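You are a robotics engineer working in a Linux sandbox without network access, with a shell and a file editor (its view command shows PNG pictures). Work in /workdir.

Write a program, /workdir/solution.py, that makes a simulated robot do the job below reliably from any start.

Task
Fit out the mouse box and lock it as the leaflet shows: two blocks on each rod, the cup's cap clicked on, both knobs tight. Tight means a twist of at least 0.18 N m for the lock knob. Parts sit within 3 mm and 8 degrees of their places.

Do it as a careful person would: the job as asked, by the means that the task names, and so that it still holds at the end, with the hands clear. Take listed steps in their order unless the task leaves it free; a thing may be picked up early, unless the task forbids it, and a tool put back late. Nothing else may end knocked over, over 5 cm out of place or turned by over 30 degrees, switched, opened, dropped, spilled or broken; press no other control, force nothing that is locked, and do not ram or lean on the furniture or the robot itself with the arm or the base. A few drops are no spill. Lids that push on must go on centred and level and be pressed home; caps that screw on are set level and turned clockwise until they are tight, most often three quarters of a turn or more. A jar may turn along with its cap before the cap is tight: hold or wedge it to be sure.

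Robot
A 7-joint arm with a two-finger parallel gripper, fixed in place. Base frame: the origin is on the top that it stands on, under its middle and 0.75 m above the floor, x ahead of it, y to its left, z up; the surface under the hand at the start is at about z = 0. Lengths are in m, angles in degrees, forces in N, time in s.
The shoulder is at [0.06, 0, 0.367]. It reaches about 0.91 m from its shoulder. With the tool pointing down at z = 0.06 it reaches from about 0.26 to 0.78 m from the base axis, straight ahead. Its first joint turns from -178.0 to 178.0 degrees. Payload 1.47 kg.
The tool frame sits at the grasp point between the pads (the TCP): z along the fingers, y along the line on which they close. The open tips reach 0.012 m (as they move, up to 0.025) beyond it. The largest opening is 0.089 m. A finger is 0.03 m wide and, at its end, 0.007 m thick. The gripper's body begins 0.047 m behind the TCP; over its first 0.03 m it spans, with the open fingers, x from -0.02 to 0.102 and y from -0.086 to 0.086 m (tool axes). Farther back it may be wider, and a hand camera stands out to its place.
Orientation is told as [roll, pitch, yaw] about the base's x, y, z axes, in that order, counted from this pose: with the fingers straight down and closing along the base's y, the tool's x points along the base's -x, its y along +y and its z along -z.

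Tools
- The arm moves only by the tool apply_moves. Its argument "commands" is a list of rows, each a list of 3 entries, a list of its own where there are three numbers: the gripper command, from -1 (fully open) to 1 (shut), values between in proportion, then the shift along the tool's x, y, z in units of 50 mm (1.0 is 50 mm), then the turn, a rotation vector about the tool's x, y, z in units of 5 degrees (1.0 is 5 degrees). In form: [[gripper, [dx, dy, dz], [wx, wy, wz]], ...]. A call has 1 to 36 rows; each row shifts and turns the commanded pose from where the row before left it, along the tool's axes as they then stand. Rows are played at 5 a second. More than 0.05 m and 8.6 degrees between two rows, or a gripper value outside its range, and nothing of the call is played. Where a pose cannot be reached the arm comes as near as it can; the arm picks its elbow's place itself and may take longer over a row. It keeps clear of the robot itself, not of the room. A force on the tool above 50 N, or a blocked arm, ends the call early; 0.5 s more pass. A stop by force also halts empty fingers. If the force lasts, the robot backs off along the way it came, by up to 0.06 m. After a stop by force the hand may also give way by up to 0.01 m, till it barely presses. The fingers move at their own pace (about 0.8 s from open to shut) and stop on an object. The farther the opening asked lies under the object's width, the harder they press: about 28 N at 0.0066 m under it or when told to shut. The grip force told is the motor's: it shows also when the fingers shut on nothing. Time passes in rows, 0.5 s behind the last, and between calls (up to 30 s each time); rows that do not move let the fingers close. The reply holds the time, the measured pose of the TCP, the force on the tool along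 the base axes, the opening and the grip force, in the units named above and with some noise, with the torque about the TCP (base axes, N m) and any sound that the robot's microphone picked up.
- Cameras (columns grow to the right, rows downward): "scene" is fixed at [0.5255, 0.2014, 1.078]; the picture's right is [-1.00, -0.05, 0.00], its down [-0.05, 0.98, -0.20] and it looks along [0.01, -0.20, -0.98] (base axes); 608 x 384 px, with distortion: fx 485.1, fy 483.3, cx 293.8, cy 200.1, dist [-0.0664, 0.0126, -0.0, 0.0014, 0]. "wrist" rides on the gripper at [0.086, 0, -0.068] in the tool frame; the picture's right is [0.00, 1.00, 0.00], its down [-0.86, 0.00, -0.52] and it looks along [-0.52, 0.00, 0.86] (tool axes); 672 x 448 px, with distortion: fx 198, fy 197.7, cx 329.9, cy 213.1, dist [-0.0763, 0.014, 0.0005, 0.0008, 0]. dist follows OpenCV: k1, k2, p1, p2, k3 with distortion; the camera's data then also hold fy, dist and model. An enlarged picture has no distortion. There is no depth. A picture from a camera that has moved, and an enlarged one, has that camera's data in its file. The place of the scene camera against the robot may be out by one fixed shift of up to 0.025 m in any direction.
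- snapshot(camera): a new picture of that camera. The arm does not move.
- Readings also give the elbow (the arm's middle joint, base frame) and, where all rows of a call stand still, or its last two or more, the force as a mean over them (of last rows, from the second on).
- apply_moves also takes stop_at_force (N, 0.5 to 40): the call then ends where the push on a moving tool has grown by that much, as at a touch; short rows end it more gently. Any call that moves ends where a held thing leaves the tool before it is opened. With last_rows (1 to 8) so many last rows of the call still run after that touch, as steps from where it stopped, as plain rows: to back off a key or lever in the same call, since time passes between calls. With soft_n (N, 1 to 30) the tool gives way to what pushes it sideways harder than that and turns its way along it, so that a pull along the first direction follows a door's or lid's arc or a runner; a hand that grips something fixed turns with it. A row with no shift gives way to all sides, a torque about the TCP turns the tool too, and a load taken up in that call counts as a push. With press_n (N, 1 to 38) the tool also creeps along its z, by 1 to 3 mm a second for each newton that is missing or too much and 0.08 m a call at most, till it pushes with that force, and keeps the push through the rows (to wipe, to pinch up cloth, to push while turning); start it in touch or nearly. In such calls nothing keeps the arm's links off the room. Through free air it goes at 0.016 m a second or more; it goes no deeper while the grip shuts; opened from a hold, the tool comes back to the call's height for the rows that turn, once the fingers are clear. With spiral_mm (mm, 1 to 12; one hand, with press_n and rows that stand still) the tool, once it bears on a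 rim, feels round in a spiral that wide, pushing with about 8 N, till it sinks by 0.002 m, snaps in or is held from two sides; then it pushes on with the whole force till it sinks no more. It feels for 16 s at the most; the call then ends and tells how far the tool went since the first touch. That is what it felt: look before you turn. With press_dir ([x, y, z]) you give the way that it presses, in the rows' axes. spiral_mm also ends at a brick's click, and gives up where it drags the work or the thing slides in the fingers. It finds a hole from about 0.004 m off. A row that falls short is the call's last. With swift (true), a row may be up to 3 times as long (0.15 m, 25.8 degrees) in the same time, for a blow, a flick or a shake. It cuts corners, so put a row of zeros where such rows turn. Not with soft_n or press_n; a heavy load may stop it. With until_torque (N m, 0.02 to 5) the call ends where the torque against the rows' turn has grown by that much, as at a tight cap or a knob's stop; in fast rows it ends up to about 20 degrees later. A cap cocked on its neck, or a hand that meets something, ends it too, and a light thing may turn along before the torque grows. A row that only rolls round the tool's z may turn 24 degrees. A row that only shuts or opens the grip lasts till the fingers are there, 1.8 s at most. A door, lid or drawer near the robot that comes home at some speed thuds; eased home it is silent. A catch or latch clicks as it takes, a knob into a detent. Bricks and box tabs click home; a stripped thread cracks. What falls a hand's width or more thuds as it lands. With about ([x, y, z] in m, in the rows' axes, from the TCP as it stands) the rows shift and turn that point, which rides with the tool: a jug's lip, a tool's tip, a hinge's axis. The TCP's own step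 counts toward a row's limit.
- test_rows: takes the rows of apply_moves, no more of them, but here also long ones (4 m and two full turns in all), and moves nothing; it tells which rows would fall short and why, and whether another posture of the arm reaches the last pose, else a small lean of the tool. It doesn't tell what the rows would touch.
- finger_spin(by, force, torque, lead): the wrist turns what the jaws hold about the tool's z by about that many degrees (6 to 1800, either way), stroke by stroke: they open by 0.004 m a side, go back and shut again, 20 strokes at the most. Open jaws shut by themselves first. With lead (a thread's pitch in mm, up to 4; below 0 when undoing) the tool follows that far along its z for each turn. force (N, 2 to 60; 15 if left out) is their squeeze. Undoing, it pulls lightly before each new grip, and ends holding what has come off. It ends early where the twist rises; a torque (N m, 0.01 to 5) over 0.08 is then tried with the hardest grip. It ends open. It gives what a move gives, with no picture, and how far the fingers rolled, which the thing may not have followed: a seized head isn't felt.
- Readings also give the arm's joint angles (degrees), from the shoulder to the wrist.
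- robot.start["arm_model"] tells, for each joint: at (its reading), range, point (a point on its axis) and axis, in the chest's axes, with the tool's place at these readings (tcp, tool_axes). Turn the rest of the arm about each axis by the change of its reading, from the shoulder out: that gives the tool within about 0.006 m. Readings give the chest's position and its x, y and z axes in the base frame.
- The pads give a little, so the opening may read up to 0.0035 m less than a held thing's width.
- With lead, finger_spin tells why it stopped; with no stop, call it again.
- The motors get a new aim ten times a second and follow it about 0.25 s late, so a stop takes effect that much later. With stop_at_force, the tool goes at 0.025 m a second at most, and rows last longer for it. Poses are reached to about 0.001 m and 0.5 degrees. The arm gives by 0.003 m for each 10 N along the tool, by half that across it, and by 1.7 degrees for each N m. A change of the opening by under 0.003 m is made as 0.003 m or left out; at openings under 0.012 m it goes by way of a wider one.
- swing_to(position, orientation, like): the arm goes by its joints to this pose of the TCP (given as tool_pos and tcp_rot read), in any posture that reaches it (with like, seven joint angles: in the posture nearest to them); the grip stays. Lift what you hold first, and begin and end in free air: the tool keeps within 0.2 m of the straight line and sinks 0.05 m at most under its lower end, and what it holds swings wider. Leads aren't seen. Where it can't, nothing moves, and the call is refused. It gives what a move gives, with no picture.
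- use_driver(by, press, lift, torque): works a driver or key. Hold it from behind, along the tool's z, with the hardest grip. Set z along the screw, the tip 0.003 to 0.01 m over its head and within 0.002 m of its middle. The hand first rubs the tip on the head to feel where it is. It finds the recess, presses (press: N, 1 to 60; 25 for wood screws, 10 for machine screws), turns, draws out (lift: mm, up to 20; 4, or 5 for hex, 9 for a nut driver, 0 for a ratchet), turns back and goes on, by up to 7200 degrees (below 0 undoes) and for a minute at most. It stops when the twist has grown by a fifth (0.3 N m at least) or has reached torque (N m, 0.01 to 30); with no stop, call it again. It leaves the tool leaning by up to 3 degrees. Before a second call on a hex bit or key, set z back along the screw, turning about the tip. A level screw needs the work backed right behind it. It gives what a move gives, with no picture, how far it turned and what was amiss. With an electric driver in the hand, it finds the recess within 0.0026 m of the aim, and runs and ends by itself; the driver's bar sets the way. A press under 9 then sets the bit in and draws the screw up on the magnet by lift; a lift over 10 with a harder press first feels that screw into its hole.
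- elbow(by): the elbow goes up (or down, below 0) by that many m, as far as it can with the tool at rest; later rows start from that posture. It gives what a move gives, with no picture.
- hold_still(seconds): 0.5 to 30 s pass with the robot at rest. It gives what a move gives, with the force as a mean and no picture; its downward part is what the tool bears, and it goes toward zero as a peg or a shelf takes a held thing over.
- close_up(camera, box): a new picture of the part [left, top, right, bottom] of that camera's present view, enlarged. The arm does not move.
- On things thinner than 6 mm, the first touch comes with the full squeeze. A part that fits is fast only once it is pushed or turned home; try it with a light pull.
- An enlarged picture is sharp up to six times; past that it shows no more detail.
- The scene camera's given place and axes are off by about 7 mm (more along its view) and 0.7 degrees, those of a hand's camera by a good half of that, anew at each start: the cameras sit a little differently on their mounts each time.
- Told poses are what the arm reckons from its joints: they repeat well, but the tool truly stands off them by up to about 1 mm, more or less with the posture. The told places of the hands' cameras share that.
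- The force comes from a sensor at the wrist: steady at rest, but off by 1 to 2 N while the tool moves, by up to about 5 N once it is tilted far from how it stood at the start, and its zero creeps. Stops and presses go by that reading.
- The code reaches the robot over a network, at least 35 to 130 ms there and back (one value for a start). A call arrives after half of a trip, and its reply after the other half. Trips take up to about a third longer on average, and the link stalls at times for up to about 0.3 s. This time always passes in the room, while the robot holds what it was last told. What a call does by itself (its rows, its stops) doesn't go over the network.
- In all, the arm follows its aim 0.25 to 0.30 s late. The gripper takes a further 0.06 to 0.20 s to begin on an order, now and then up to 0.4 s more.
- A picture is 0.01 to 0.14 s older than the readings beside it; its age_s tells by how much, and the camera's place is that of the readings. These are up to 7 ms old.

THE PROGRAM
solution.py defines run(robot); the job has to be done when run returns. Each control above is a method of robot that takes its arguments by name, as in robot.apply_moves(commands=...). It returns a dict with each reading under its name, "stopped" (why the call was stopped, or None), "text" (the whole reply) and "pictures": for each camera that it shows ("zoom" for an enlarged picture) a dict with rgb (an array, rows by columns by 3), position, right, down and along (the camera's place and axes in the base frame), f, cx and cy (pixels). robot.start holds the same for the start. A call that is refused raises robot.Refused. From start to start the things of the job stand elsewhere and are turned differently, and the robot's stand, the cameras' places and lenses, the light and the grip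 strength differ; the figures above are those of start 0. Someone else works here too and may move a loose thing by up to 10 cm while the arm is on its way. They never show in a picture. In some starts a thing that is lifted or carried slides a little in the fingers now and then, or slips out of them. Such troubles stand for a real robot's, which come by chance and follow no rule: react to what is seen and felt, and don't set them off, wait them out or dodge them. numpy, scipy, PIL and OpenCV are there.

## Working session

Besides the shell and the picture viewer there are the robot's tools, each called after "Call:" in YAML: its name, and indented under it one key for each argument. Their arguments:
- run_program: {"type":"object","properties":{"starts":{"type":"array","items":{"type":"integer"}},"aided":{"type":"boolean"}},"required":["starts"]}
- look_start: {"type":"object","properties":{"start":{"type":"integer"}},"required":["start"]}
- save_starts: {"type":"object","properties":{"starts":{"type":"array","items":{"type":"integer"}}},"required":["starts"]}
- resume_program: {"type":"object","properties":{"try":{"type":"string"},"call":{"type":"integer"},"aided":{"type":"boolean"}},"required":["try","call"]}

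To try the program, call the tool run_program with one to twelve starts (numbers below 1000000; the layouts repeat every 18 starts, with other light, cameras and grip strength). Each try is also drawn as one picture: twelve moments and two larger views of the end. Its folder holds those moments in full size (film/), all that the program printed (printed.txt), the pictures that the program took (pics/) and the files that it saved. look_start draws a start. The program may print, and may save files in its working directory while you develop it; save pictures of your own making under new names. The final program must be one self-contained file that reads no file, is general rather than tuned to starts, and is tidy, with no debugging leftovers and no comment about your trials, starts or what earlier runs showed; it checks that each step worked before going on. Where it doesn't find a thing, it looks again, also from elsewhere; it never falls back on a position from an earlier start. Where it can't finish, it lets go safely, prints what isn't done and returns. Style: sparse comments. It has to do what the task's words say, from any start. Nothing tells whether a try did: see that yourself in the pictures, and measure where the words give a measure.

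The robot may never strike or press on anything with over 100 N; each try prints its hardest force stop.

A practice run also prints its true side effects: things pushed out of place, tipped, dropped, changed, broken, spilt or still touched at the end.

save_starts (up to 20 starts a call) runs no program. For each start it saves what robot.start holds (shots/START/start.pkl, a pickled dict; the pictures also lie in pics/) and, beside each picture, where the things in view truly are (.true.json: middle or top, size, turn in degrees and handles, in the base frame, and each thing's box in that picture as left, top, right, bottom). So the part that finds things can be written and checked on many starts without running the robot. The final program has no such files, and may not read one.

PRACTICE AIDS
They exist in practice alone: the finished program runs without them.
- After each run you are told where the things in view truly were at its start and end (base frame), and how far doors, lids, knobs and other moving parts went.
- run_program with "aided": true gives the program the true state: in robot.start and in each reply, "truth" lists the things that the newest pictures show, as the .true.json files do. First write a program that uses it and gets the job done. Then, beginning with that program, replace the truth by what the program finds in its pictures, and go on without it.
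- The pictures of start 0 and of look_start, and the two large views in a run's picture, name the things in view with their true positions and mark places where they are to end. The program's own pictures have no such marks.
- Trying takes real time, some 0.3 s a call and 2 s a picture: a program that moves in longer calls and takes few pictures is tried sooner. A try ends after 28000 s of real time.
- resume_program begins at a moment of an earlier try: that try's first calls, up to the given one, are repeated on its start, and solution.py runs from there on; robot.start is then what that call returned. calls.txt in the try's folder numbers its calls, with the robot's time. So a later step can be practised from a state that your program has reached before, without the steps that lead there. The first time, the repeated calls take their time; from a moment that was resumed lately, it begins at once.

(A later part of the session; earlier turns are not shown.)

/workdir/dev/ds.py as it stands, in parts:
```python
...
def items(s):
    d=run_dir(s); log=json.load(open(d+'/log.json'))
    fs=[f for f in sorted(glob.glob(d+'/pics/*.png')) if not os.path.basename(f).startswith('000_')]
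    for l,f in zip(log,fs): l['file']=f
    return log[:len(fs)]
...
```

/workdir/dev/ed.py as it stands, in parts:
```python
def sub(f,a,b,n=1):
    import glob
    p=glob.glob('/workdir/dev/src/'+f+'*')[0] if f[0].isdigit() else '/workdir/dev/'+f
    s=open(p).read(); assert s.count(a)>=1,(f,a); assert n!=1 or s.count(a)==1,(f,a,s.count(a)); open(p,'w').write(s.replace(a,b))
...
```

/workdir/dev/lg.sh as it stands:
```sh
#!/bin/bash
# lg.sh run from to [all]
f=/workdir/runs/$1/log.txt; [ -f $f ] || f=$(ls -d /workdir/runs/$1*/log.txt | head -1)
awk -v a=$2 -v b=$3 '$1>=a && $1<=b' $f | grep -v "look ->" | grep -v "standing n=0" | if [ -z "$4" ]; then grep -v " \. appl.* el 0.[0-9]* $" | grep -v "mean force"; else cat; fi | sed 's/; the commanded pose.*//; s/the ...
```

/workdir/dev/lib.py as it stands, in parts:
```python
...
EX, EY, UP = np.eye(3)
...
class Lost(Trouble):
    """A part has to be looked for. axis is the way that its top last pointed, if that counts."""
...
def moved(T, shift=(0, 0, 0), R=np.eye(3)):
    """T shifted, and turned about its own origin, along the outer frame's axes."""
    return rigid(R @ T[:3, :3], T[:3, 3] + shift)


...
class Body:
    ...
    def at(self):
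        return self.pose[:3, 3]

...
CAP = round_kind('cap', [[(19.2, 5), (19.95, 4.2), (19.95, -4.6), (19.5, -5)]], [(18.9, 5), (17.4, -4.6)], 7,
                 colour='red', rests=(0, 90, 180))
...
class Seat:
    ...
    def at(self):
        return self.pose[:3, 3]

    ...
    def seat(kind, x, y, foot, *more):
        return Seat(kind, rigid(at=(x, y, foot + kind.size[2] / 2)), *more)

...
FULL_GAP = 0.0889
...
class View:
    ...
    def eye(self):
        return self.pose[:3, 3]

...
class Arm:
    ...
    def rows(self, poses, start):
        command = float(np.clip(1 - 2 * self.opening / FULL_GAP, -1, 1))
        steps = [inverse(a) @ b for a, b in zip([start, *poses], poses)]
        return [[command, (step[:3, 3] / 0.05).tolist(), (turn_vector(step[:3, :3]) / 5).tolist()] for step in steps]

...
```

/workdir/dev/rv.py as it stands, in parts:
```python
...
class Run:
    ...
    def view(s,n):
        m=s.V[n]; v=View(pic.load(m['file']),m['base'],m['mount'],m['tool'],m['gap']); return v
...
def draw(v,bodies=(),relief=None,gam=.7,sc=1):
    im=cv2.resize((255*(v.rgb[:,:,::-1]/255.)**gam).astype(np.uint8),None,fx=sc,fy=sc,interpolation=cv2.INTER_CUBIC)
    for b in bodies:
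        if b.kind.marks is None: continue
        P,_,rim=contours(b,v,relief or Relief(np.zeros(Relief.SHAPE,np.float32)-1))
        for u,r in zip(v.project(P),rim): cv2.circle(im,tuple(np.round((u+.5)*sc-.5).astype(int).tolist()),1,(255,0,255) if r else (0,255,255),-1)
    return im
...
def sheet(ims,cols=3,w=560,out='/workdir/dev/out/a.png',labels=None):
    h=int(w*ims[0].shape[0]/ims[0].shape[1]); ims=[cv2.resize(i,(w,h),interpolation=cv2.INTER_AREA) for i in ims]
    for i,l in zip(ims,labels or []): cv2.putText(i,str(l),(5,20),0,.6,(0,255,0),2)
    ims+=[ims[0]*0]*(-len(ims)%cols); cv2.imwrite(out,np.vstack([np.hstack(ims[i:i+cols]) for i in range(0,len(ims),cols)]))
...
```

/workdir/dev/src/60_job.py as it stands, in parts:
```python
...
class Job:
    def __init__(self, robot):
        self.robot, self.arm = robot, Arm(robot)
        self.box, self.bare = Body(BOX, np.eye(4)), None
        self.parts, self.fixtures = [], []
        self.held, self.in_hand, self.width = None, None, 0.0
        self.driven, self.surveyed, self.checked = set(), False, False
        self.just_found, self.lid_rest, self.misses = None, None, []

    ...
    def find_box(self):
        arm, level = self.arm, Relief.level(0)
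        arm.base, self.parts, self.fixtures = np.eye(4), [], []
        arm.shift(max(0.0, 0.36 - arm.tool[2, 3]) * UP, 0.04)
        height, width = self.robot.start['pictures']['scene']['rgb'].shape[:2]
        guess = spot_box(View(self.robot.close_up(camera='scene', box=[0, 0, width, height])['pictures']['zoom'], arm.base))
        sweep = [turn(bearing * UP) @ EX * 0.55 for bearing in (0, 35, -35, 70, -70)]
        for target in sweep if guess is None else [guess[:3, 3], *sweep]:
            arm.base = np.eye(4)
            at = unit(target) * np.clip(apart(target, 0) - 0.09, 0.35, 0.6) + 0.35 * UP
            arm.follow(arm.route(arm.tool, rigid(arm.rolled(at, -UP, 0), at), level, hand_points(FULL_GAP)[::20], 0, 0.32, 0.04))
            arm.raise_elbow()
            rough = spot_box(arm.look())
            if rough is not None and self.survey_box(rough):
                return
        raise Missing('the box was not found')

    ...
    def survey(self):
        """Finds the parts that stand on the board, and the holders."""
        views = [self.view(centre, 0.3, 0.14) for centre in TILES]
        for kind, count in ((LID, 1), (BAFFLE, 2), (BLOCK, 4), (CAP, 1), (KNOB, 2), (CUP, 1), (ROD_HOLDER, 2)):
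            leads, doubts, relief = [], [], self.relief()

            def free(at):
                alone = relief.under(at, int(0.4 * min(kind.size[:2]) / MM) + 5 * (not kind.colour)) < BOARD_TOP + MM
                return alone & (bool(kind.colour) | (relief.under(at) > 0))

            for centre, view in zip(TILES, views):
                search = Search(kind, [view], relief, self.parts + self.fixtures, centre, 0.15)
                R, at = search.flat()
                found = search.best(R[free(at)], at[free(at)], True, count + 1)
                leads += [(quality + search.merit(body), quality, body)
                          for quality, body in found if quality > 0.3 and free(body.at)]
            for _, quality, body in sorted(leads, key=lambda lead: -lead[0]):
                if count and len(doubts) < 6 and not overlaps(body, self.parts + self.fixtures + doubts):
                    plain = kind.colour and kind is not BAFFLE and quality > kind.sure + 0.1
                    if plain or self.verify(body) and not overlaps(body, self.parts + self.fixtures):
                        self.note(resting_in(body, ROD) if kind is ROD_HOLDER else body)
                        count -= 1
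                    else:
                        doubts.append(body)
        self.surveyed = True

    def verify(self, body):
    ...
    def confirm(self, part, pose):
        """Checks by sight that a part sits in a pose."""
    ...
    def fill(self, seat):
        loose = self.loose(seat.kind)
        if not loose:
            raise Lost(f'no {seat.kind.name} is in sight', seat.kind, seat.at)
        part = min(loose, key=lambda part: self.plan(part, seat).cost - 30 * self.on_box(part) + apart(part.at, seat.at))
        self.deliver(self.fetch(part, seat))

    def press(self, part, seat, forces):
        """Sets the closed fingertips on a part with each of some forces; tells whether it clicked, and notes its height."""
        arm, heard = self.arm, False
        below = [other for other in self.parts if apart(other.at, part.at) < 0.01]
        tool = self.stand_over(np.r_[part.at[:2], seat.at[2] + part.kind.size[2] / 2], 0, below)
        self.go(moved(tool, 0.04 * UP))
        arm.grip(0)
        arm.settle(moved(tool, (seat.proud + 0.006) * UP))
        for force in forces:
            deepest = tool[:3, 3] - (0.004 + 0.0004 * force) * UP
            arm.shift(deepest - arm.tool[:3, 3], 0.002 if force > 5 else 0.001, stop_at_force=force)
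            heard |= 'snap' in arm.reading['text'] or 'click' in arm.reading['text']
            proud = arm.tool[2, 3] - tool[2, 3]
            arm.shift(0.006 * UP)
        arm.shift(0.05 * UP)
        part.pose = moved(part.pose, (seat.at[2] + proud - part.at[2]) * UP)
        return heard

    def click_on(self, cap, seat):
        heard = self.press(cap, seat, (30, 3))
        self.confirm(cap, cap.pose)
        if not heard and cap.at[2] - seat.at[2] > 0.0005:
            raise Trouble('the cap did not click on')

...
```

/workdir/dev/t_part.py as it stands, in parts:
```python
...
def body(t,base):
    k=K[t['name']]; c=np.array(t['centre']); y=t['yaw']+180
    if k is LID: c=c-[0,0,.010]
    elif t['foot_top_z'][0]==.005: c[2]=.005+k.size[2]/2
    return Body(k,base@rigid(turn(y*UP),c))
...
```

```bash
cd /workdir && sed -n 278,440p dev/src/60_job.py
```

```text
        for direction in self.open_slants(point, headings):
            with contextlib.suppress(Trouble):
                views.append(self.view(point, max(0.19, 2 * half), half, direction))
        if len(views) < 3:
            return 0, None
        known = [part for part in self.parts if part.kind is kind]
        seats = [seat for seat in self.seats() + self.holders(kind)
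                 if seat.kind is kind and apart(seat.at, point) < half and not self.sitter(seat)]
        found = Search(kind, views, relief, self.parts + self.fixtures, point, radius).anyhow(seats)
        stacked = [Body(kind, seat.pose) for seat in seats if any(apart(part.at, seat.at) < 0.01 for part in known)]
        found += [(fit(body, views, relief, (0.5, 0.5, 0.1), 0.1, (2, 1, 0.6)) - 0.07, body) for body in stacked]
        found = [lead for lead in found if not any(alike(lead[1], part, 0.01, 20) for part in known)]
        return max(found, key=lambda lead: lead[0] + 0.06 * lead[1].axis @ lost.axis, default=(0, None))

    def make_out(self, lost, point, radius, top):
        """The part if it is near a point, else None. A doubtful match gets a closer look from other sides."""
        quality, body = self.inspect(lost, point, radius, top, (-60, 180, 60))
        if abs(quality - FOUND) < 0.11:
            second, other = self.inspect(lost, body.at, 0.025, top, (120, 0, -120))
            if second > FOUND + 0.11:
                return other
            quality = (quality + second) / 2 if other and apart(other.at, body.at) < 0.01 else 0
        return body if quality > FOUND else None

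    def sightings(self, lost):
        """Yields what looks like a lost part: close by first, then in the box and all over the board."""
        places = [(apply(self.box.pose, side * 0.055 * EX), 0.09, 0.085) for side in (1, -1)]
        places = sorted(places + [(tile, 0.14, 0) for tile in TILES], key=lambda place: apart(place[0], lost.near))
        tried = []
        for centre, radius, closely in [(lost.near, 0.14, 0.06), *places]:
            centre = self.ground(centre)
            try:
                top = self.view(centre, np.clip(2.1 * radius, 0.2, 0.36), radius + 0.01)
            except Trouble:
                continue
            found = Search(lost.kind, [top], self.relief(), self.parts + self.fixtures, centre, radius).anyhow()
            leads = [(body.at, 0.045) for quality, body in found[:3] if quality > 0.3 and on_board(body.at - 0.02 * EY, 0.045)]
            for point, reach in leads + [(centre, closely)] * bool(closely):
                if point is centre or all(apart(point, other) > 0.02 for other in tried):
                    tried.append(point)
                    if body := self.make_out(lost, self.ground(point) if point[2] < 0.06 else point, reach, top):
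                        yield body

    def hunt(self, lost):
        """Finds a part that is not where it was. A colourless match that was missed twice is the last resort."""
        doubtful = None
        for body in self.sightings(lost):
            if body.kind.colour or len(self.missed(body)) < 2:
                break
            doubtful = doubtful or body
        else:
            body = doubtful
        if body is None:
            raise Missing(f'the {lost.kind.name} was not found')
        self.just_found = body
        self.note(body)

    def refit(self, part, view, reach):
        """Corrects a resting part's pose from a view; returns how well it matches."""
        relief = self.relief(part)
        slide_to_edges(part, [view], relief, (reach, reach, 0), 1.2, (-3, 0, 3) if not part.kind.round else (0,))
        sway = {ROD: 1.0, BAFFLE: 0.2}.get(part.kind, 0.1)
        return fit(part, [view], relief, *(((3, 3, 0.5), (sway, sway, 2)) if part.tilt < 3 else ((1, 1, 0.3), 1)))

    # ---- planning a carry

    def plan(self, part, seat):
        """The cheapest carry to the seat, or else to a place where the part can be gripped anew."""
        relief, (grips, ways) = self.relief(part), grips_of(part.kind)
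        start = Approach(self.arm, part.kind, part.pose, relief, ways)
        for tool in self.missed(part):
            start.rule_out(tool, ways)
        best = Plan(DEAREST, part, None, None, start, None)
        for detour, stop in [(0, seat), *self.stops(part, relief)]:
            if detour < best.cost:
                goal = Approach(self.arm, part.kind, stop.pose, relief, ways, stop.headings)
                cost, grip = best_grip(grips, start, goal, best.cost - detour)
                if grip:
                    best = Plan(cost + detour, part, grip, stop, start, goal)
        return best

    def stops(self, part, relief):
        """Other ways for a part to rest off the box, each with the cost of the detour. Set down tipped, it falls upright."""
        kind, held, (spot, aside) = part.kind, part is self.held, self.free_spot(relief)
        if kind is LID and self.lid_rest is not None:
            return [(3, Seat(LID, self.lid_rest, headings=(0, 180)))] * int(held or apart(self.lid_rest[:3, 3], part.at) > 0.05)
        stops = [(3, holder) for holder in self.holders(kind) if held or apart(holder.at, part.at) > 0.02 or part.tilt > 10]
        for detour, tilt, settled in LAYINGS[kind]:
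            R = swing(EY, aside) @ turn(tilt * EX)
            similar = abs(settled - part.tilt) < 20 and (tilt != 90 or abs(part.axis @ aside) > 0.9)
            if held or apart(spot, part.at) > 0.05 or not similar:
                headings = (-15, 0, 15, 165, 180, 195) if tilt == 90 else (0,) if kind.round and not tilt else range(0, 360, 15)
                stops.append((detour, Seat(kind, rigid(R, spot - (kind.hull @ R[2]).min() * UP), headings=headings)))
        return stops

    def reachable(self, plan):
        """Has the arm test a plan, and changes the plan till it passes."""
        grips, ways = grips_of(plan.part.kind)
        for _ in range(8):
            if plan.grip is None:
                break
            pick, place = plan.pick.tool, plan.goal.stand(plan.grip).tool
            there = self.route(pick)
            if self.arm.reaches(there + self.route(place, pick, Body(plan.part.kind, inverse(plan.grip.hand)))):
                return plan
            if self.arm.reaches(there):
                plan.goal.rule_out(place, ways)
            else:
                plan.start.rule_out(pick, ways)
            plan.grip = best_grip(grips, plan.start, plan.goal, DEAREST)[1]
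        if plan.part is self.just_found:
            self.drag(plan.part)
        self.lose(plan.part, 'could not be gripped where it lay')

    def drag(self, part):
        """Slides a part that is hemmed in to a better place, under the closed fingertips."""
        arm = self.arm
        for tool, change in plan_drags(arm, part, self.relief(part))[5 * len(self.missed(part)):][:12]:
            above = moved(tool, 0.06 * UP)
            if arm.reaches(self.route(above) + [tool] + line(tool, change @ tool, 0.02)):
                arm.opening = 0
                self.go(above)
                arm.settle(moved(tool, 0.012 * UP))
                arm.shift(-0.024 * UP, 0.002, stop_at_force=3)
                arm.bear_down([arm.tool] * 3, 3.5)
                arm.bear_down(line(arm.tool, change @ arm.tool, 0.003, 4), 3.5, stop_at_force=12)
                arm.shift(0.07 * UP)
                self.misses.append((Body(part.kind, part.pose), tool))
                part.pose = change @ part.pose
                return

    # ---- handling

    def check_hold(self):
        if self.held and (self.arm.gap < self.width - 0.0036 or 'left the tool' in (self.arm.reading['stopped'] or '')):
            part, self.held, self.in_hand = self.held, None, None
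            self.parts.remove(part)
            raise Lost(f'the {part.kind.name} slipped out', part.kind, self.arm.tool[:3, 3])

    def lose(self, part, why):
        self.parts.remove(part)
        raise Lost(f'the {part.kind.name} {why}', part.kind, part.at, part.axis * (not part.kind.either_way_up))

    def fetch(self, part, seat):
        """Picks a part up; returns the plan that its grip was chosen for."""
        arm, kind, half = self.arm, part.kind, part.kind.size.max() / 2 + 0.02
        plan = self.reachable(self.plan(part, seat))
        for _ in range(0 if part is self.just_found else 3):
            pick, before = plan.pick, part.pose
            arm.opening = max(pick.opening, 0.04)
            self.go(moved(pick.tool, (0.09 if kind is LID else 0.05) * UP))
            if self.refit(part, arm.look(part.at, half), 7) < (kind.sure if part.tilt < 3 else FOUND):
                self.lose(part, 'is not where it was')
            plan = self.reachable(self.plan(part, seat))
            if np.linalg.norm(part.at - before[:3, 3]) < 0.008 and angle(plan.pick.tool[:3, 2], pick.tool[:3, 2]) < 20:
                break
        pick, width = plan.pick, plan.grip.width
        above = moved(pick.tool, 0.02 * way_out(pick.tool))
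        arm.opening = pick.opening
        hover = moved(above, 0.025 * UP)
        if part is self.just_found or np.linalg.norm(turn_vector(hover[:3, :3].T @ arm.tool[:3, :3])) > 12:
            self.go(hover)
        self.just_found = None
```

```bash
cd /workdir && cat dev/src/40_arm.py; cat dev/ed.py; cat dev/build.sh
```

```text
# ---------------------------------------------------------------- the arm

class Arm:
    """The robot's controls in the bench frame. Every move starts from the measured pose."""

    def __init__(self, robot):
        self.robot, self.reading = robot, robot.start
        self.base, self.mount = np.eye(4), np.eye(4)
        self.opening = FULL_GAP
        self.lens = robot.start['pictures']['wrist']
        self.camera = inverse(self.tool) @ View(self.lens, self.base).pose
        model = robot.start['arm_model']
        _, shoulder, _, elbow, _, wrist, _ = np.array(model['point'])
        z, hand = np.array(model['axis'][6]), model['tcp'] - wrist
        self.shoulder = shoulder + robot.start['chest position']
        self.upper_arm, self.forearm = np.linalg.norm([elbow - shoulder, wrist - elbow], axis=1)
        self.hand_length, self.hand_offset = abs(hand @ z), np.linalg.norm(across(hand, z))

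    @property
    def tool(self):
        R = Rotation.from_euler('xyz', self.reading['tcp_rot'], degrees=True).as_matrix() @ TOOL_DOWN
        return self.base @ rigid(R, self.reading['tool_pos'])

    @property
    def gap(self):
        return self.reading['finger_gap']

    @property
    def flipped(self):
        """Whether the wrist has turned over, which takes the arm out of the postures that are planned with."""
        return abs(self.reading['joint angles'][4]) > 95

    def posture(self, at, z):
        """With the elbow up: the tool's x with the last joint at zero, the wrist's reach, twist and bend, and the elbow."""
        shoulder, flange = apply(self.base, self.shoulder), at - self.hand_length * z
        side = unit(np.cross(UP, flange - shoulder))
        hinge = side
        for _ in range(3):
            wrist = flange - self.hand_offset * unit(np.cross(z, hinge))
            reach, direction = np.linalg.norm(wrist - shoulder, axis=-1, keepdims=True), unit(wrist - shoulder)
            along = (self.upper_arm ** 2 - self.forearm ** 2 + reach ** 2) / (2 * reach)
            rise = np.sqrt((self.upper_arm ** 2 - along ** 2).clip(0))
            elbow = shoulder + along * direction + rise * unit(np.cross(direction, side))
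            hinge = np.cross(unit(wrist - elbow), z)
            hinge = unit(hinge * np.sign(dot(hinge, side) + 0.1)[..., None] + 0.15 * side)
        bend = 90 - angle(np.cross(side, wrist - elbow), z)
        return unit(np.cross(z, hinge)), reach[..., 0], angle(hinge, side), bend, elbow

    def rolled(self, at, z, roll):
        """The tool's orientation for a direction of the fingers and an angle of the last joint."""
        outward, roll = self.posture(at, z)[0], np.radians(roll)
        x = outward * np.cos(roll) + np.cross(z, outward) * np.sin(roll)
        return np.stack([x, np.cross(z, x), z], -1)

    def roll(self, at, R):
        outward = self.posture(at, R[..., 2])[0]
        return np.degrees(np.arctan2(-dot(outward, R[..., 1]), dot(outward, R[..., 0])))

    def strain(self, at, R):
        """How awkward poses are for the arm; infinite where they are out of its range."""
        roll, (_, reach, twist, bend, _) = self.roll(at, R), self.posture(at, R[..., 2])
        slack = self.upper_arm + self.forearm - reach
        cost = ((0.21 - reach).clip(0) / 0.04) ** 2 + ((0.06 - slack).clip(0) / 0.025) ** 2
        cost += ((twist - np.clip((reach - 0.18) * 250, 0, 45)).clip(0) / 25) ** 2 + ((22 - bend).clip(0) / 12) ** 2
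        cost += ((abs(roll) - 120).clip(0) / 25) ** 2 + (roll / 400) ** 2 + abs(roll - self.reading['joint angles'][6]) / 1500
        return np.where((reach > 0.14) & (slack > 0.008) & (abs(roll) < 160), cost, np.inf)

    def route(self, start, goal, relief, points, clearance, floor, step):
        """Poses from start to goal that keep some points of the tool above the relief and the last joint in range."""
        pivot = apply(self.base, self.shoulder) * [1, 1, 0]
        ends = np.array([start, goal])
        at, z = ends[:, :3, 3] - pivot, ends[:, :3, 2]
        rolls = self.roll(ends[:, :3, 3], ends[:, :3, :3])
        if np.allclose(start, self.tool):
            rolls[0] += 360 * round((self.reading['joint angles'][6] - rolls[0]) / 360)
        bearings = np.unwrap(np.arctan2(at[:, 1], at[:, 0]))
        count = int(max(apart(*at) / 0.008, abs(rolls[1] - rolls[0]) / 4, angle(*z) / 3)) + 2
        t = np.linspace(0, 1, count)[:, None]

        def between(a, b):
            return a + (b - a) * t

        bearing = between(*bearings)
        at = pivot + np.c_[between(*apart(at, 0)) * np.c_[np.cos(bearing), np.sin(bearing)], between(*at[:, 2])]
        R = self.rolled(at, unit(between(*z)), between(*rolls))
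        swept = points @ R.transpose(0, 2, 1) + at[:, None]
        heights = at[:, 2] + np.maximum(relief.shortfall(swept, 10) + clearance, floor - swept[..., 2].min(1)).clip(0)
        heights = np.minimum(np.maximum.accumulate(heights), np.maximum.accumulate(heights[::-1])[::-1])
        at[:, 2] = (heights - 0.012 * abs(np.arange(count) - np.arange(count)[:, None])).max(1)
        corners = [start, *map(rigid, R, at), goal]
        fine = [pose for a, b in zip(corners, corners[1:]) for pose in line(a, b, step / 4, 2)]
        poses = [start]
        for pose, following in zip(fine, fine[1:]):
            jump = inverse(poses[-1]) @ following
            corner = np.linalg.norm(np.cross(pose[:3, 3] - poses[-1][:3, 3], unit(following[:3, 3] - poses[-1][:3, 3]))) > 0.002
            if corner or np.linalg.norm(jump[:3, 3]) > step or np.linalg.norm(turn_vector(jump[:3, :3])) > 8:
                poses.append(pose)
        return poses[1:] + [goal]

    def rows(self, poses, start):
        command = float(np.clip(1 - 2 * self.opening / FULL_GAP, -1, 1))
        steps = [inverse(a) @ b for a, b in zip([start, *poses], poses)]
        return [[command, (step[:3, 3] / 0.05).tolist(), (turn_vector(step[:3, :3]) / 5).tolist()] for step in steps]

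    def reaches(self, poses):
        poses = [poses[i] for i in np.unique(np.linspace(0, len(poses) - 1, 36).astype(int))]
        try:
            return 'would fall short' not in self.robot.test_rows(commands=self.rows(poses, self.tool))
        except self.robot.Refused:
            return False

    def follow(self, poses, **options):
        """Plays the poses; returns why the arm stopped, if it did."""
        rows = self.rows(poses, self.tool)
        for i in range(0, len(rows), 36):
            self.reading = self.robot.apply_moves(commands=rows[i:i + 36], **options)
            if self.reading['stopped']:
                return self.reading['stopped']
        return None

    def shift(self, by, step=0.02, **options):
        return self.follow(line(self.tool, moved(self.tool, by), step), **options)

    def settle(self, goal, step=0.02):
        """Goes straight to a pose nearby and trims the error that is left."""
        for _ in range(3):
            stopped = self.follow(line(self.tool, goal, step))
            error = inverse(goal) @ self.tool
            if stopped or (np.linalg.norm(error[:3, 3]) < 0.35 * MM and np.linalg.norm(turn_vector(error[:3, :3])) < 0.25):
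                return stopped
        return None

    def bear_down(self, poses, force, **options):
        """Plays the poses while pushing straight down."""
        return self.follow(poses, press_n=force, press_dir=(-self.tool[2, :3]).tolist(), **options)

    def grip(self, opening):
        self.opening = opening
        self.follow([self.tool])

    def raise_elbow(self):
        tool = self.tool
        sag = self.posture(tool[:3, 3], tool[:3, 2])[-1][2] - apply(self.base, self.reading['elbow'])[2]
        if sag > 0.03:
            self.reading = self.robot.elbow(by=float(sag))

    def unwind(self):
        """Lifts the hand and brings the arm into a plain posture, with the fingers down."""
        self.shift(max(0.0, 0.25 - self.tool[2, 3]) * UP, 0.03)
        at = np.array(self.reading['tool_pos']) * [1, 1, 0]
        bearing = float(np.degrees(np.arctan2(at[1], at[0])))
        try:
            self.reading = self.robot.swing_to(position=(unit(at) * 0.45 + 0.32 * UP).tolist(), orientation=[0, 0, bearing + 180],
                                               like=[bearing, 0, 0, 115, 0, 65, 0])
        except self.robot.Refused:
            self.raise_elbow()

    def look(self, point=None, half=None, held=None):
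        """A view from the hand: all of it, or enlarged to reach so far from a point."""
        height, width = self.lens['rgb'].shape[:2]
        box = np.array([0, 0, width, height])
        if point is not None:
            v = apply(inverse(self.tool @ self.camera @ self.mount), point)
            depth = max(v[2], 0.03)
            slope = (v[:2] / depth).clip(-1.6, 1.6)
            bend = np.polyval([self.lens['dist'][1], self.lens['dist'][0], 1], slope @ slope)
            reach = half * self.lens['f'] / depth * np.sqrt(1 + slope @ slope)
            size = np.clip(reach, height / 12, height / 2) * np.array([width / height, 1])
            centre = np.clip(slope * bend * self.lens['f'] + [self.lens['cx'], self.lens['cy']], size, box[2:] - size)
            box = np.r_[centre - size, centre + size]
        picture = self.robot.close_up(camera='wrist', box=[int(round(edge)) for edge in box])['pictures']['zoom']
        return View(picture, self.base, self.mount, self.tool, self.gap, held)

def sub(f,a,b,n=1):
    import glob
    p=glob.glob('/workdir/dev/src/'+f+'*')[0] if f[0].isdigit() else '/workdir/dev/'+f
    s=open(p).read(); assert s.count(a)>=1,(f,a); assert n!=1 or s.count(a)==1,(f,a,s.count(a)); open(p,'w').write(s.replace(a,b))
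def method(f,name,new):
    """replaces def name(...) up to the next def/class/section at the same or lower indent"""
    import glob,re
    p=glob.glob('/workdir/dev/src/'+f+'*')[0]; s=open(p).read()
    m=list(re.finditer(r'^( *)def %s\('%name,s,re.M)); assert len(m)==1,(name,len(m)); m=m[0]; ind=len(m.group(1))
    e=re.compile(r'\n\n+(?= {0,%d}[^ \n])'%ind).search(s,m.end()); e=e.start() if e else len(s.rstrip())
    open(p,'w').write(s[:m.start()]+new.strip('\n')+s[e:] if new.strip() else s[:m.start()].rstrip('\n')+s[e:])
#!/bin/bash
cd /workdir; cat dev/src/*.py > dev/lib.py
if [ "$1" = final ]; then cp dev/lib.py solution.py; else cat dev/lib.py dev/trace.py $(for f in "$@"; do echo dev/$f.py; done) > solution.py; fi
python -c "import ast;ast.parse(open('solution.py').read())"
```

```bash
cd /workdir && grep -h -o "heard: [^']*" runs/034_start*/log.txt | sort | uniq -c; grep -n "heard" runs/034_start*/log.txt | cut -c1-170; ls runs/034_start58; cat runs/034_start58/printed.txt | head -30
```

```text
     12 heard: snap
runs/034_start58/log.txt:450:266   32    . apply 11 {'stop_at_force': 7} [ -0.1 -32.2  76.1] F [0.0, -0.7, -0.3] gap 39.5 J [19, 38, 11, 109, 4, 37, 69] el 0.57 ['heard: 
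runs/034_start59/log.txt:473:284   35   . apply 13 {'stop_at_force': 30} [  1.2 -36.   83.7] F [-0.4, -0.2, 2.6] gap 0.0 J [18, 36, 14, 112, -15, 34, 67] el 0.57 ['heard:
runs/034_start60/log.txt:452:268   35    . apply 11 {'stop_at_force': 7} [ -1.5 -31.8  76. ] F [-0.2, 0.3, 0.3] gap 39.6 J [-21, 39, 1, 104, 5, 46, 27] el 0.56 ['heard: s
runs/034_start61/log.txt:505:307   46   . apply 13 {'stop_at_force': 30} [  2.  -36.6  84. ] F [-0.8, 0.3, 3.2] gap 0.0 J [-10, 35, -9, 113, 9, 33, -55] el 0.58 ['heard: 
runs/034_start62/log.txt:462:273   38   . apply 13 {'stop_at_force': 30} [  2.4 -36.9  83.6] F [-0.9, -0.1, 2.6] gap 0.0 J [21, 36, 11, 111, -10, 34, 42] el 0.57 ['heard:
runs/034_start63/log.txt:468:279   34   . apply 13 {'stop_at_force': 30} [  2.1 -35.5  85.5] F [-1.0, -0.7, 3.6] gap 0.0 J [17, 36, 14, 111, -16, 34, 67] el 0.57 ['heard:
runs/034_start64/log.txt:470:279   39    . apply 11 {'stop_at_force': 7} [  0.3 -29.2  76.4] F [1.3, -0.5, -0.8] gap 40.0 J [36, 37, -7, 109, 21, 38, 57] el 0.57 ['heard:
runs/034_start65/log.txt:469:280   33   . apply 13 {'stop_at_force': 30} [  0.3 -35.9  83.5] F [-0.8, 0.7, 2.0] gap 0.0 J [25, 35, 6, 112, -7, 32, 61] el 0.58 ['heard: sn
runs/034_start66/log.txt:502:304   40   . apply 13 {'stop_at_force': 30} [  1.6 -35.5  84. ] F [-0.3, -0.7, 2.2] gap 0.0 J [18, 29, 11, 124, -13, 28, -45] el 0.60 ['heard
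runs/034_start67/log.txt:449:265   33    . apply 11 {'stop_at_force': 7} [  0.4 -29.5  76. ] F [0.1, -0.8, -0.1] gap 39.9 J [51, 34, -24, 119, 37, 38, 45] el 0.58 ['heard
runs/034_start68/log.txt:473:284   34   . apply 13 {'stop_at_force': 30} [  1.6 -35.   84.3] F [-1.3, 0.2, 3.3] gap 0.0 J [131, -40, -148, 111, -35, 38, 75] el 0.56 ['hea
runs/034_start69/log.txt:551:336   57   . apply 13 {'stop_at_force': 30} [  2.2 -35.8  84.2] F [1.1, -1.3, 1.7] gap 0.0 J [32, 35, -1, 112, 1, 33, 36] el 0.58 ['heard: sn
calls.txt
film
film.png
log.txt
pics
printed.txt
solution.py
views.pkl
[386] The box is fitted out and locked.
calls 386 pics 74 cpu 38 rss 349
```

```bash
cd /workdir && cat dev/trace.py; cat dev/rv.py; cat dev/l2.sh; grep -n "class Lost" -A12 dev/src/*.py; grep -n "def leaflet" -A25 dev/src/*.py
```

```text
# ======== development tracer (not part of the final program)
import resource, pickle, time, traceback, builtins
np.set_printoptions(precision=1, suppress=True, linewidth=200)
_NAMES = {'baffle': 'baffle', 'rod': 'bait rod', 'block': 'bait block', 'cup': 'lure cup', 'cap': 'vented cap', 'knob': 'lock knob', 'lid': 'box lid'}
class _T: n = 0; truth = None; job = None; views = []; f = None; depth = 0; t0 = 0; notes = []; drop = None; carries = 0; cap = 900
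def _log(*a):
    builtins.print('%3d %4.0f' % (_T.n, time.process_time()), ' ' * _T.depth, *a, file=_T.f, flush=True)
def print(*a):
    _log('PRINT', *a); builtins.print('[%d]' % _T.n, *a)
class _Proxy:
    def __init__(s, r): s._r = r; s.start = r.start; s.Refused = r.Refused
    def __getattr__(s, n):
        fn = getattr(s._r, n)
        def call(**k):
            if _T.n > _T.cap: raise RuntimeError('call cap')
            r = _inject(fn, n, k) if n == 'apply_moves' and _T.drop else fn(**k); _T.n += 1
            if n == 'close_up' and r.get('truth') is not None: t = r['truth']; _T.truth = t['things'] if isinstance(t, dict) else t
            if n == 'test_rows':
                if 'would fall short' in r: _log('test_rows', r['text'][:200].replace('\n', ' '))
            elif n != 'close_up':
                ex = [x for x in r['text'].split('\n') if x.split(':')[0] not in ('clock', 'tool_pos', 'tcp_rot', 'contact_force', 'torque', 'finger_gap', 'finger_force', 'joint angles', 'elbow', 'chest position', 'chest axes', "joints allow a turn about the tool's z of")]
                p = apply(_T.job.arm.base, r['tool_pos']) * 1e3
                _log('.', n[:5], len(k.get('commands', [])), {a: b for a, b in k.items() if a not in ('commands', 'press_dir')} or '', p, 'F', r['contact_force'], 'gap %.1f' % (r['finger_gap'] * 1e3), 'J', np.round(r['joint angles']).astype(int).tolist(), 'el %.2f' % r['elbow'][2], ex or '')
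            return r
        return call
def _inject(fn, n, k): return fn(**k)
def _err(b):
    if not _T.truth or b.kind.name not in _NAMES: return ''
    B = _T.job.arm.base; c = [(apply(B, t['centre']) - (0.010 * UP if b.kind is LID else 0), t) for t in _T.truth if t['name'] == _NAMES[b.kind.name]]
    if not c: return 'truth none'
    p, t = min(c, key=lambda c: np.linalg.norm(c[0] - b.at)); return 'err %s tilt %s' % ((b.at - p) * 1e3, t.get('tilt'))
def _b(b): return '%s %s tilt %.1f %s' % (b.kind.name, b.at * 1e3, b.tilt, _err(b))
def _wrap(cls, name, before=None, after=None):
    fn = getattr(cls, name)
    def w(s, *a, **k):
        if before: _log(name, before(s, *a, **k)); _T.depth += 1
        try: r = fn(s, *a, **k)
        finally: _T.depth -= bool(before)
        if after: _log(name, '->', after(s, r, *a, **k))
        return r
    setattr(cls, name, w)
def _look(s, v, *a, **k):
    j = _T.job
    _T.views.append(dict(n=_T.n, base=s.base.copy(), mount=s.mount.copy(), tool=v.tool, gap=v.gap, truth=_T.truth, box=j.box.pose, caller=[f.name for f in traceback.extract_stack()[-9:] if f.name not in ('w', '_look', '<lambda>')],
                         parts=[(b.kind.name, b.pose.copy(), b is j.held) for b in j.parts + j.fixtures], in_hand=j.in_hand.pose.copy() if j.in_hand else None))
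    pickle.dump(_T.views, open('views.pkl', 'wb')); return 'pic %d f %.0f' % (_T.n, v.f)
_wrap(Arm, 'look', None, _look)
_wrap(Job, 'survey_box', lambda s, r: r[:3, 3], lambda s, r, *a: '%s base %s yaw %.2f tilt %s mount %s %s' % (r, inverse(s.arm.base)[:3, 3] * 1e3, -turn_vector(s.arm.base[:3, :3])[2], turn_vector(s.box.pose[:3, :3]) * 10, s.arm.mount[:3, 3] * 1e3, turn_vector(s.arm.mount[:3, :3])))
_wrap(Job, 'track_box', None, lambda s, r, v: '%s %.2f q %.2f' % (s.box.at * 1e3, turn_vector(s.box.pose[:3, :3])[2], match(s.box, [v], s.relief())))
_wrap(Search, 'best', None, lambda s, r, R, at, up, c: '%s %s n=%d ' % (s.kind.name, 'standing' if up else 'fallen', len(at)) + '; '.join('%.2f %s t%.0f' % (q, (b.at * 1e3).round(), b.tilt) for q, b in r[:6]))
_wrap(Job, 'press', None, lambda s, r, b, seat, f: '%s proud %.1f' % (r, (b.at[2] - seat.at[2]) * 1e3))
_wrap(Job, 'verify', None, lambda s, r, b: r)
_wrap(Job, 'note', None, lambda s, r, b: _b(b))
_wrap(Job, 'refit', None, lambda s, r, b, *a: '%.2f %s' % (r, _b(b)))
_wrap(Job, 'look_in_hand', None, lambda s, r, v, j: '%s %.2f hand %s axis %s %s' % (r, match(s.held, [v], s.relief()), s.in_hand.at * 1e3, s.in_hand.pose[:3, 2] * 57.3, _b(s.held)))
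_wrap(Job, 'reachable', None, lambda s, p, *a: 'cost %.1f to %s w %.0f in hand %s lean %.0f open %.0f/%.0f' % (p.cost, p.seat.at * 1e3, p.grip.width * 1e3, inverse(p.grip.hand)[:3, 3] * 1e3, angle(p.pick.tool[:3, 2], -UP), p.pick.opening * 1e3, p.goal.stand(p.grip).opening * 1e3))
_wrap(Job, 'mouth', None, lambda s, r, *a: r * 1e3)
_wrap(Job, 'set_down', lambda s, seat, g, o, sp: g[:3, 3] * 1e3, lambda s, r, seat, g, o, sp: '%s off %s' % (r, (s.arm.tool[:3, 3] - g[:3, 3]) * 1e3))
_wrap(Job, 'drag', lambda s, b: _b(b), lambda s, r, b: b.at * 1e3)
for _n in ('fetch', 'confirm', 'click_on', 'tighten'): _wrap(Job, _n, lambda s, b, *a: _b(b))
_wrap(Job, 'deliver', lambda s, p: p.part.kind.name)
_wrap(Job, 'hunt', lambda s, l: (l.kind.name, l.near * 1e3), lambda s, r, l: _b(s.parts[-1]))
_wrap(Job, 'inspect', lambda s, k, p, r, top, h: (k.kind.name, p * 1e3, r), lambda s, r, *a: r[1] and '%.2f %s' % (r[0], _b(r[1])))
for _n in ('survey', 'check_inside', 'put_down'): _wrap(Job, _n, lambda s: '')
_init = Job.__init__
def _new(s, robot): _T.job = s; _init(s, robot)
Job.__init__ = _new
_run = run
def run(robot):
    _T.f = open('log.txt', 'w')
    try: _run(_Proxy(robot))
    except Exception: _log(traceback.format_exc()); builtins.print(traceback.format_exc()[-700:])
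    builtins.print('calls', _T.n, 'pics', len(_T.views), 'cpu %.0f' % time.process_time(), 'rss', resource.getrusage(resource.RUSAGE_SELF).ru_maxrss // 1024)
import sys; sys.path.insert(0,'/workdir/dev')
from lib import *; import pic,pickle,glob,time
np.set_printoptions(precision=2,suppress=True,linewidth=170)
KINDS={k.name:k for k in (BAFFLE,ROD,BLOCK,CUP,CAP,KNOB,LID,STUD,ROD_HOLDER,BAFFLE_HOLDER)}
NAMES={'baffle':BAFFLE,'bait rod':ROD,'bait block':BLOCK,'lure cup':CUP,'vented cap':CAP,'lock knob':KNOB,'box lid':LID}
class Run:
    def __init__(s,d):
        s.d=d if d.startswith('/') else '/workdir/runs/'+d; s.V={v['n']:v for v in pickle.load(open(s.d+'/views.pkl','rb'))}
        fs=[f for f in sorted(glob.glob(s.d+'/pics/*_zoom.png'),key=lambda f:int(f.split('/')[-1].split('_')[0]))]; fs=fs[1:1+len(s.V)]
        for v,f in zip(s.V.values(),fs): v['file']=f
        s._bare=None
    def view(s,n):
        m=s.V[n]; v=View(pic.load(m['file']),m['base'],m['mount'],m['tool'],m['gap']); return v
    def bodies(s,n): return [Body(KINDS[k],p.copy()) for k,p,h in s.V[n]['parts'] if not h]
    def held(s,n):
        m=s.V[n]; return next((Body(KINDS[k],m['tool']@m['in_hand']) for k,p,h in m['parts'] if h),None)
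    def bare(s,n):
        if s._bare is None: s._bare=Relief.bare(list(s.V.values())[-1]['base'])
        return s._bare
    def relief(s,n,bodies=None): return s.bare(n).plus([Body(BOX,s.V[n]['box']).cloud]+[b.cloud for b in (s.bodies(n) if bodies is None else bodies)])
    def truth(s,n,kind=None):
        m=s.V[n]; return [(NAMES[t['name']],apply(m['base'],t['centre'])-(.01*UP if t['name']=='box lid' else 0),t) for t in m['truth'] or [] if t['name'] in NAMES and kind in (None,NAMES[t['name']])]
    def by(s,name): return [n for n,v in s.V.items() if name in v['caller'][-2:]]
def draw(v,bodies=(),relief=None,gam=.7,sc=1):
    im=cv2.resize((255*(v.rgb[:,:,::-1]/255.)**gam).astype(np.uint8),None,fx=sc,fy=sc,interpolation=cv2.INTER_CUBIC)
    for b in bodies:
        if b.kind.marks is None: continue
        P,_,rim=contours(b,v,relief or Relief(np.zeros(Relief.SHAPE,np.float32)-1))
        for u,r in zip(v.project(P),rim): cv2.circle(im,tuple(np.round((u+.5)*sc-.5).astype(int).tolist()),1,(255,0,255) if r else (0,255,255),-1)
    return im
def hits(v,b,rel,sc=2,w=300,h=900,gam=.7):
    im=draw(v,sc=sc,gam=gam); P,_,rim=contours(b,v,rel); Q,N,c=trace(b,v,rel,MM); ok=abs((N*(Q-v.eye)).sum(1))<max(.4*MM,1/v.scale(b.at))
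    for pts,col in ((P,(0,0,255)),(Q[ok],(0,255,0))):
        for u in v.project(pts): cv2.circle(im,tuple(np.round((u+.5)*sc-.5).astype(int).tolist()),2,col,-1)
    u=(v.project(b.hull).max(0)+v.project(b.hull).min(0))/2*sc; im=np.pad(im,((900,900),(900,900),(0,0)))
    return im[int(u[1])+900-h//2:int(u[1])+900+h//2,int(u[0])+900-w//2:int(u[0])+900+w//2]
def sheet(ims,cols=3,w=560,out='/workdir/dev/out/a.png',labels=None):
    h=int(w*ims[0].shape[0]/ims[0].shape[1]); ims=[cv2.resize(i,(w,h),interpolation=cv2.INTER_AREA) for i in ims]
    for i,l in zip(ims,labels or []): cv2.putText(i,str(l),(5,20),0,.6,(0,255,0),2)
    ims+=[ims[0]*0]*(-len(ims)%cols); cv2.imwrite(out,np.vstack([np.hstack(ims[i:i+cols]) for i in range(0,len(ims),cols)]))
if __name__=='__main__':
    r=Run(sys.argv[1]); ns=[int(a) for a in sys.argv[2:] if a.isdigit()]
    sheet([draw(r.view(n),(r.bodies(n)+[b for b in [r.held(n)] if b])*('plain' not in sys.argv)) for n in ns],min(3,len(ns)),labels=ns)
#!/bin/bash
W=${W:-175} /workdir/dev/lg.sh "$@" | grep -v "best ->\|inspect \|note ->\|mouth ->\|track_box" | sed 's/ J \[[^]]*\] el 0.[0-9]*//; s/^\( *[0-9]*\) *[0-9]* /\1 /'
dev/src/10_geometry.py:25:class Lost(Trouble):
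dev/src/10_geometry.py-26-    """A part has to be looked for. axis is the way that its top last pointed, if that counts."""
dev/src/10_geometry.py-27-
dev/src/10_geometry.py-28-    def __init__(self, message, kind, near, axis=(0, 0, 0)):
dev/src/10_geometry.py-29-        super().__init__(message)
dev/src/10_geometry.py-30-        self.kind, self.near, self.axis = kind, near, axis
dev/src/10_geometry.py-31-
dev/src/10_geometry.py-32-
dev/src/10_geometry.py-33-class Missing(Trouble):
dev/src/10_geometry.py-34-    """A part was looked for everywhere in vain."""
dev/src/10_geometry.py-35-
dev/src/10_geometry.py-36-
dev/src/10_geometry.py-37-# ---------------------------------------------------------------- geometry
dev/src/20_models.py:198:def leaflet():
dev/src/20_models.py-199-    """The seats in the box's frame, in the order of the leaflet's steps."""
dev/src/20_models.py-200-    def seat(kind, x, y, foot, *more):
dev/src/20_models.py-201-        return Seat(kind, rigid(at=(x, y, foot + kind.size[2] / 2)), *more)
dev/src/20_models.py-202-
dev/src/20_models.py-203-    sides = (1, -1)
dev/src/20_models.py-204-    return [*(seat(BAFFLE, s * SLOT_X, SLOT_Y, FLOOR, RIM - FLOOR) for s in sides),
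dev/src/20_models.py-205-            *(seat(ROD, s * SOCKET_X, SOCKET_Y, FLOOR, SOCKET_TOP - FLOOR) for s in sides),
dev/src/20_models.py-206-            *(seat(BLOCK, s * SOCKET_X, SOCKET_Y, foot, FLOOR + ROD.size[2] - foot, ROD)
dev/src/20_models.py-207-              for foot in (SOCKET_TOP, SOCKET_TOP + BLOCK.size[2]) for s in sides),
dev/src/20_models.py-208-            seat(CUP, 0, RING_Y, FLOOR, RING_TOP - FLOOR), seat(CAP, 0, RING_Y, 0.0505, 0.007, CUP, 0.003),
dev/src/20_models.py-209-            seat(LID, 0, 0, RIM, STUD_TOP - RIM),
dev/src/20_models.py-210-            *(seat(KNOB, s * STUD_X, 0, RIM + LID.size[2], 0.012, STUD, 0.006) for s in sides)]
dev/src/20_models.py-211-
dev/src/20_models.py-212-
dev/src/20_models.py-213-def on_board(points, margin=0.0):
dev/src/20_models.py-214-    return (abs(points[..., 0]) < BOARD[1] + margin) & (points[..., 1] > BOARD[2] - margin) & (points[..., 1] < BOARD[3] + margin)
dev/src/20_models.py-215-
dev/src/20_models.py-216-
dev/src/20_models.py-217-class Relief:
dev/src/20_models.py-218-    """A height map of the bench and what stands on it."""
dev/src/20_models.py-219-    LOW, SHAPE = np.array([-0.7, -0.45]), (1250, 900)
dev/src/20_models.py-220-
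dev/src/20_models.py-221-    def __init__(self, heights):
dev/src/20_models.py-222-        self.heights = heights
dev/src/20_models.py-223-        self.widened = {0: heights}
```

```bash
cd /workdir && cat > /tmp/e.py <<'EOF'
import sys; sys.path.insert(0,'/workdir/dev')
from ed import *
sub('40',"        self.opening = FULL_GAP\n        self.lens","        self.opening, self.clicked = FULL_GAP, False\n        self.lens")
sub('40',"""            self.reading = self.robot.apply_moves(commands=rows[i:i + 36], **options)
""","""            self.reading = self.robot.apply_moves(commands=rows[i:i + 36], **options)
            self.clicked |= any(sound in self.reading['text'] for sound in ('heard: snap', 'heard: click'))
""")
sub('60',"""with each of some forces; tells whether it clicked, and notes its height.\"\"\"
        arm, heard = self.arm, False
""","""with each of some forces, and notes its height.\"\"\"
        arm = self.arm
""")
sub('60',"""            heard |= 'snap' in arm.reading['text'] or 'click' in arm.reading['text']
""","")
sub('60',"""        part.pose = moved(part.pose, (seat.at[2] + proud - part.at[2]) * UP)
        return heard
""","""        part.pose = moved(part.pose, (seat.at[2] + proud - part.at[2]) * UP)
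""")
sub('60',"""        heard = self.press(cap, seat, (30, 3))
        self.confirm(cap, cap.pose)
        if not heard and cap.at[2]""","""        self.press(cap, seat, (30, 3))
        self.confirm(cap, cap.pose)
        if not self.arm.clicked and cap.at[2]""")
sub('60',"""            raise Lost(f'no {seat.kind.name} is in sight', seat.kind, seat.at)
""","""            lead = next((body for body in self.doubts if body.kind is seat.kind), seat)
            raise Lost(f'no {seat.kind.name} is in sight', seat.kind, lead.at)
        self.arm.clicked &= seat.kind is not CAP
""")
sub('60',"""        self.parts, self.fixtures = [], []
        self.held""","""        self.parts, self.fixtures, self.doubts = [], [], []
        self.held""")
sub('60',"arm.base, self.parts, self.fixtures = np.eye(4), [], []","arm.base, self.parts, self.fixtures, self.doubts = np.eye(4), [], [], []")
sub('60',"""                        doubts.append(body)
        self.surveyed = True""","""                        doubts.append(body)
            self.doubts += doubts
        self.surveyed = True""")
EOF
python /tmp/e.py && dev/build.sh && grep -n "heard" runs/034_start58/log.txt | head -2 && grep -n "def survey(self" -A28 dev/src/60_job.py | head -5; for s in 65 68 69; do grep -n "best -> knob\|verify ->\|note -> knob\|hunt -> \|hunt " runs/034_start$s/log.txt | head -14 | cut -c1-200; echo; done
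```

```text
450:266   32    . apply 11 {'stop_at_force': 7} [ -0.1 -32.2  76.1] F [0.0, -0.7, -0.3] gap 39.5 J [19, 38, 11, 109, 4, 37, 69] el 0.57 ['heard: snap', "stopped in row 11: the force on the tool changed by as much as was asked; the commanded pose now lies on the row's line, as far along as the tool got"]
205:    def survey(self):
206-        """Finds the parts that stand on the board, and the holders."""
207-        views = [self.view(centre, 0.3, 0.14) for centre in TILES]
208-        for kind, count in ((LID, 1), (BAFFLE, 2), (BLOCK, 4), (CAP, 1), (KNOB, 2), (CUP, 1), (ROD_HOLDER, 2)):
209-            leads, doubts, relief = [], [], self.relief()
58: 46    8   verify -> True
63: 49    8   verify -> True
86: 49   10   best -> knob standing n=0 
87: 49   10   best -> knob standing n=0 
88: 49   10   best -> knob standing n=0 
89: 49   10   best -> knob standing n=0 
90: 49   10   best -> knob standing n=0 
91: 49   11   best -> knob standing n=0 
92: 49   11   best -> knob standing n=495 0.40 [-359.   46.    8.] t0; 0.05 [-348.   67.   14.] t0
93: 49   11   best -> knob standing n=1074 0.81 [-288.  -34.   14.] t0; 0.43 [-359.   46.    8.] t0
97: 52   11   verify -> False
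98: 52   11   note -> knob [-288.2  -34.3   13.5] tilt 0.0 
110: 55   13   verify -> True
124: 58   15   verify -> True

58: 46    8   verify -> True
63: 49    8   verify -> True
86: 49   10   best -> knob standing n=0 
87: 49   10   best -> knob standing n=0 
88: 49   10   best -> knob standing n=0 
89: 49   11   best -> knob standing n=0 
90: 49   11   best -> knob standing n=0 
91: 49   11   best -> knob standing n=0 
92: 49   11   best -> knob standing n=274 0.35 [-361.   15.    8.] t0
93: 49   11   best -> knob standing n=1041 0.81 [-295.  -37.   14.] t0; 0.45 [-361.   13.    9.] t0
97: 52   11   verify -> False
98: 52   11   note -> knob [-295.   -36.5   13.5] tilt 0.0 
110: 55   13   verify -> True
124: 58   15   verify -> True

56: 44    8   verify -> True
61: 47    9   verify -> True
84: 47   10   best -> knob standing n=0 
85: 47   10   best -> knob standing n=0 
86: 47   10   best -> knob standing n=0 
87: 47   10   best -> knob standing n=0 
88: 47   10   best -> knob standing n=0 
89: 47   11   best -> knob standing n=0 
90: 47   11   best -> knob standing n=733 0.88 [-300.   54.   14.] t0; 0.27 [-359.   -6.   13.] t0; 0.01 [-312.   31.   14.] t0
91: 47   11   best -> knob standing n=1073 0.81 [-298.   54.   13.] t0; 0.45 [-358.  -10.    9.] t0
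92: 47   11   note -> knob [-300.    53.8   13.5] tilt 0.0 
96: 50   11   verify -> False
108: 53   13   verify -> True
122: 56   15   verify -> True
```

```bash
cd /workdir && export OMP_NUM_THREADS=1 OPENBLAS_NUM_THREADS=1 && cat > /tmp/v.py <<'EOF'
import sys; sys.path.insert(0,'/workdir/dev')
from rv import *
ims=[];lb=[]
for s in range(58,70):
    r=Run('034_start%d'%s)
    ns=[n for n,v in r.V.items() if 'check_inside' in v['caller']]
    n=ns[0]; ims.append(draw(r.view(n))); lb.append('%d/%d'%(s,n))
sheet(ims,4,480,labels=lb)
EOF
python /tmp/v.py
```

```text
(no output)
```

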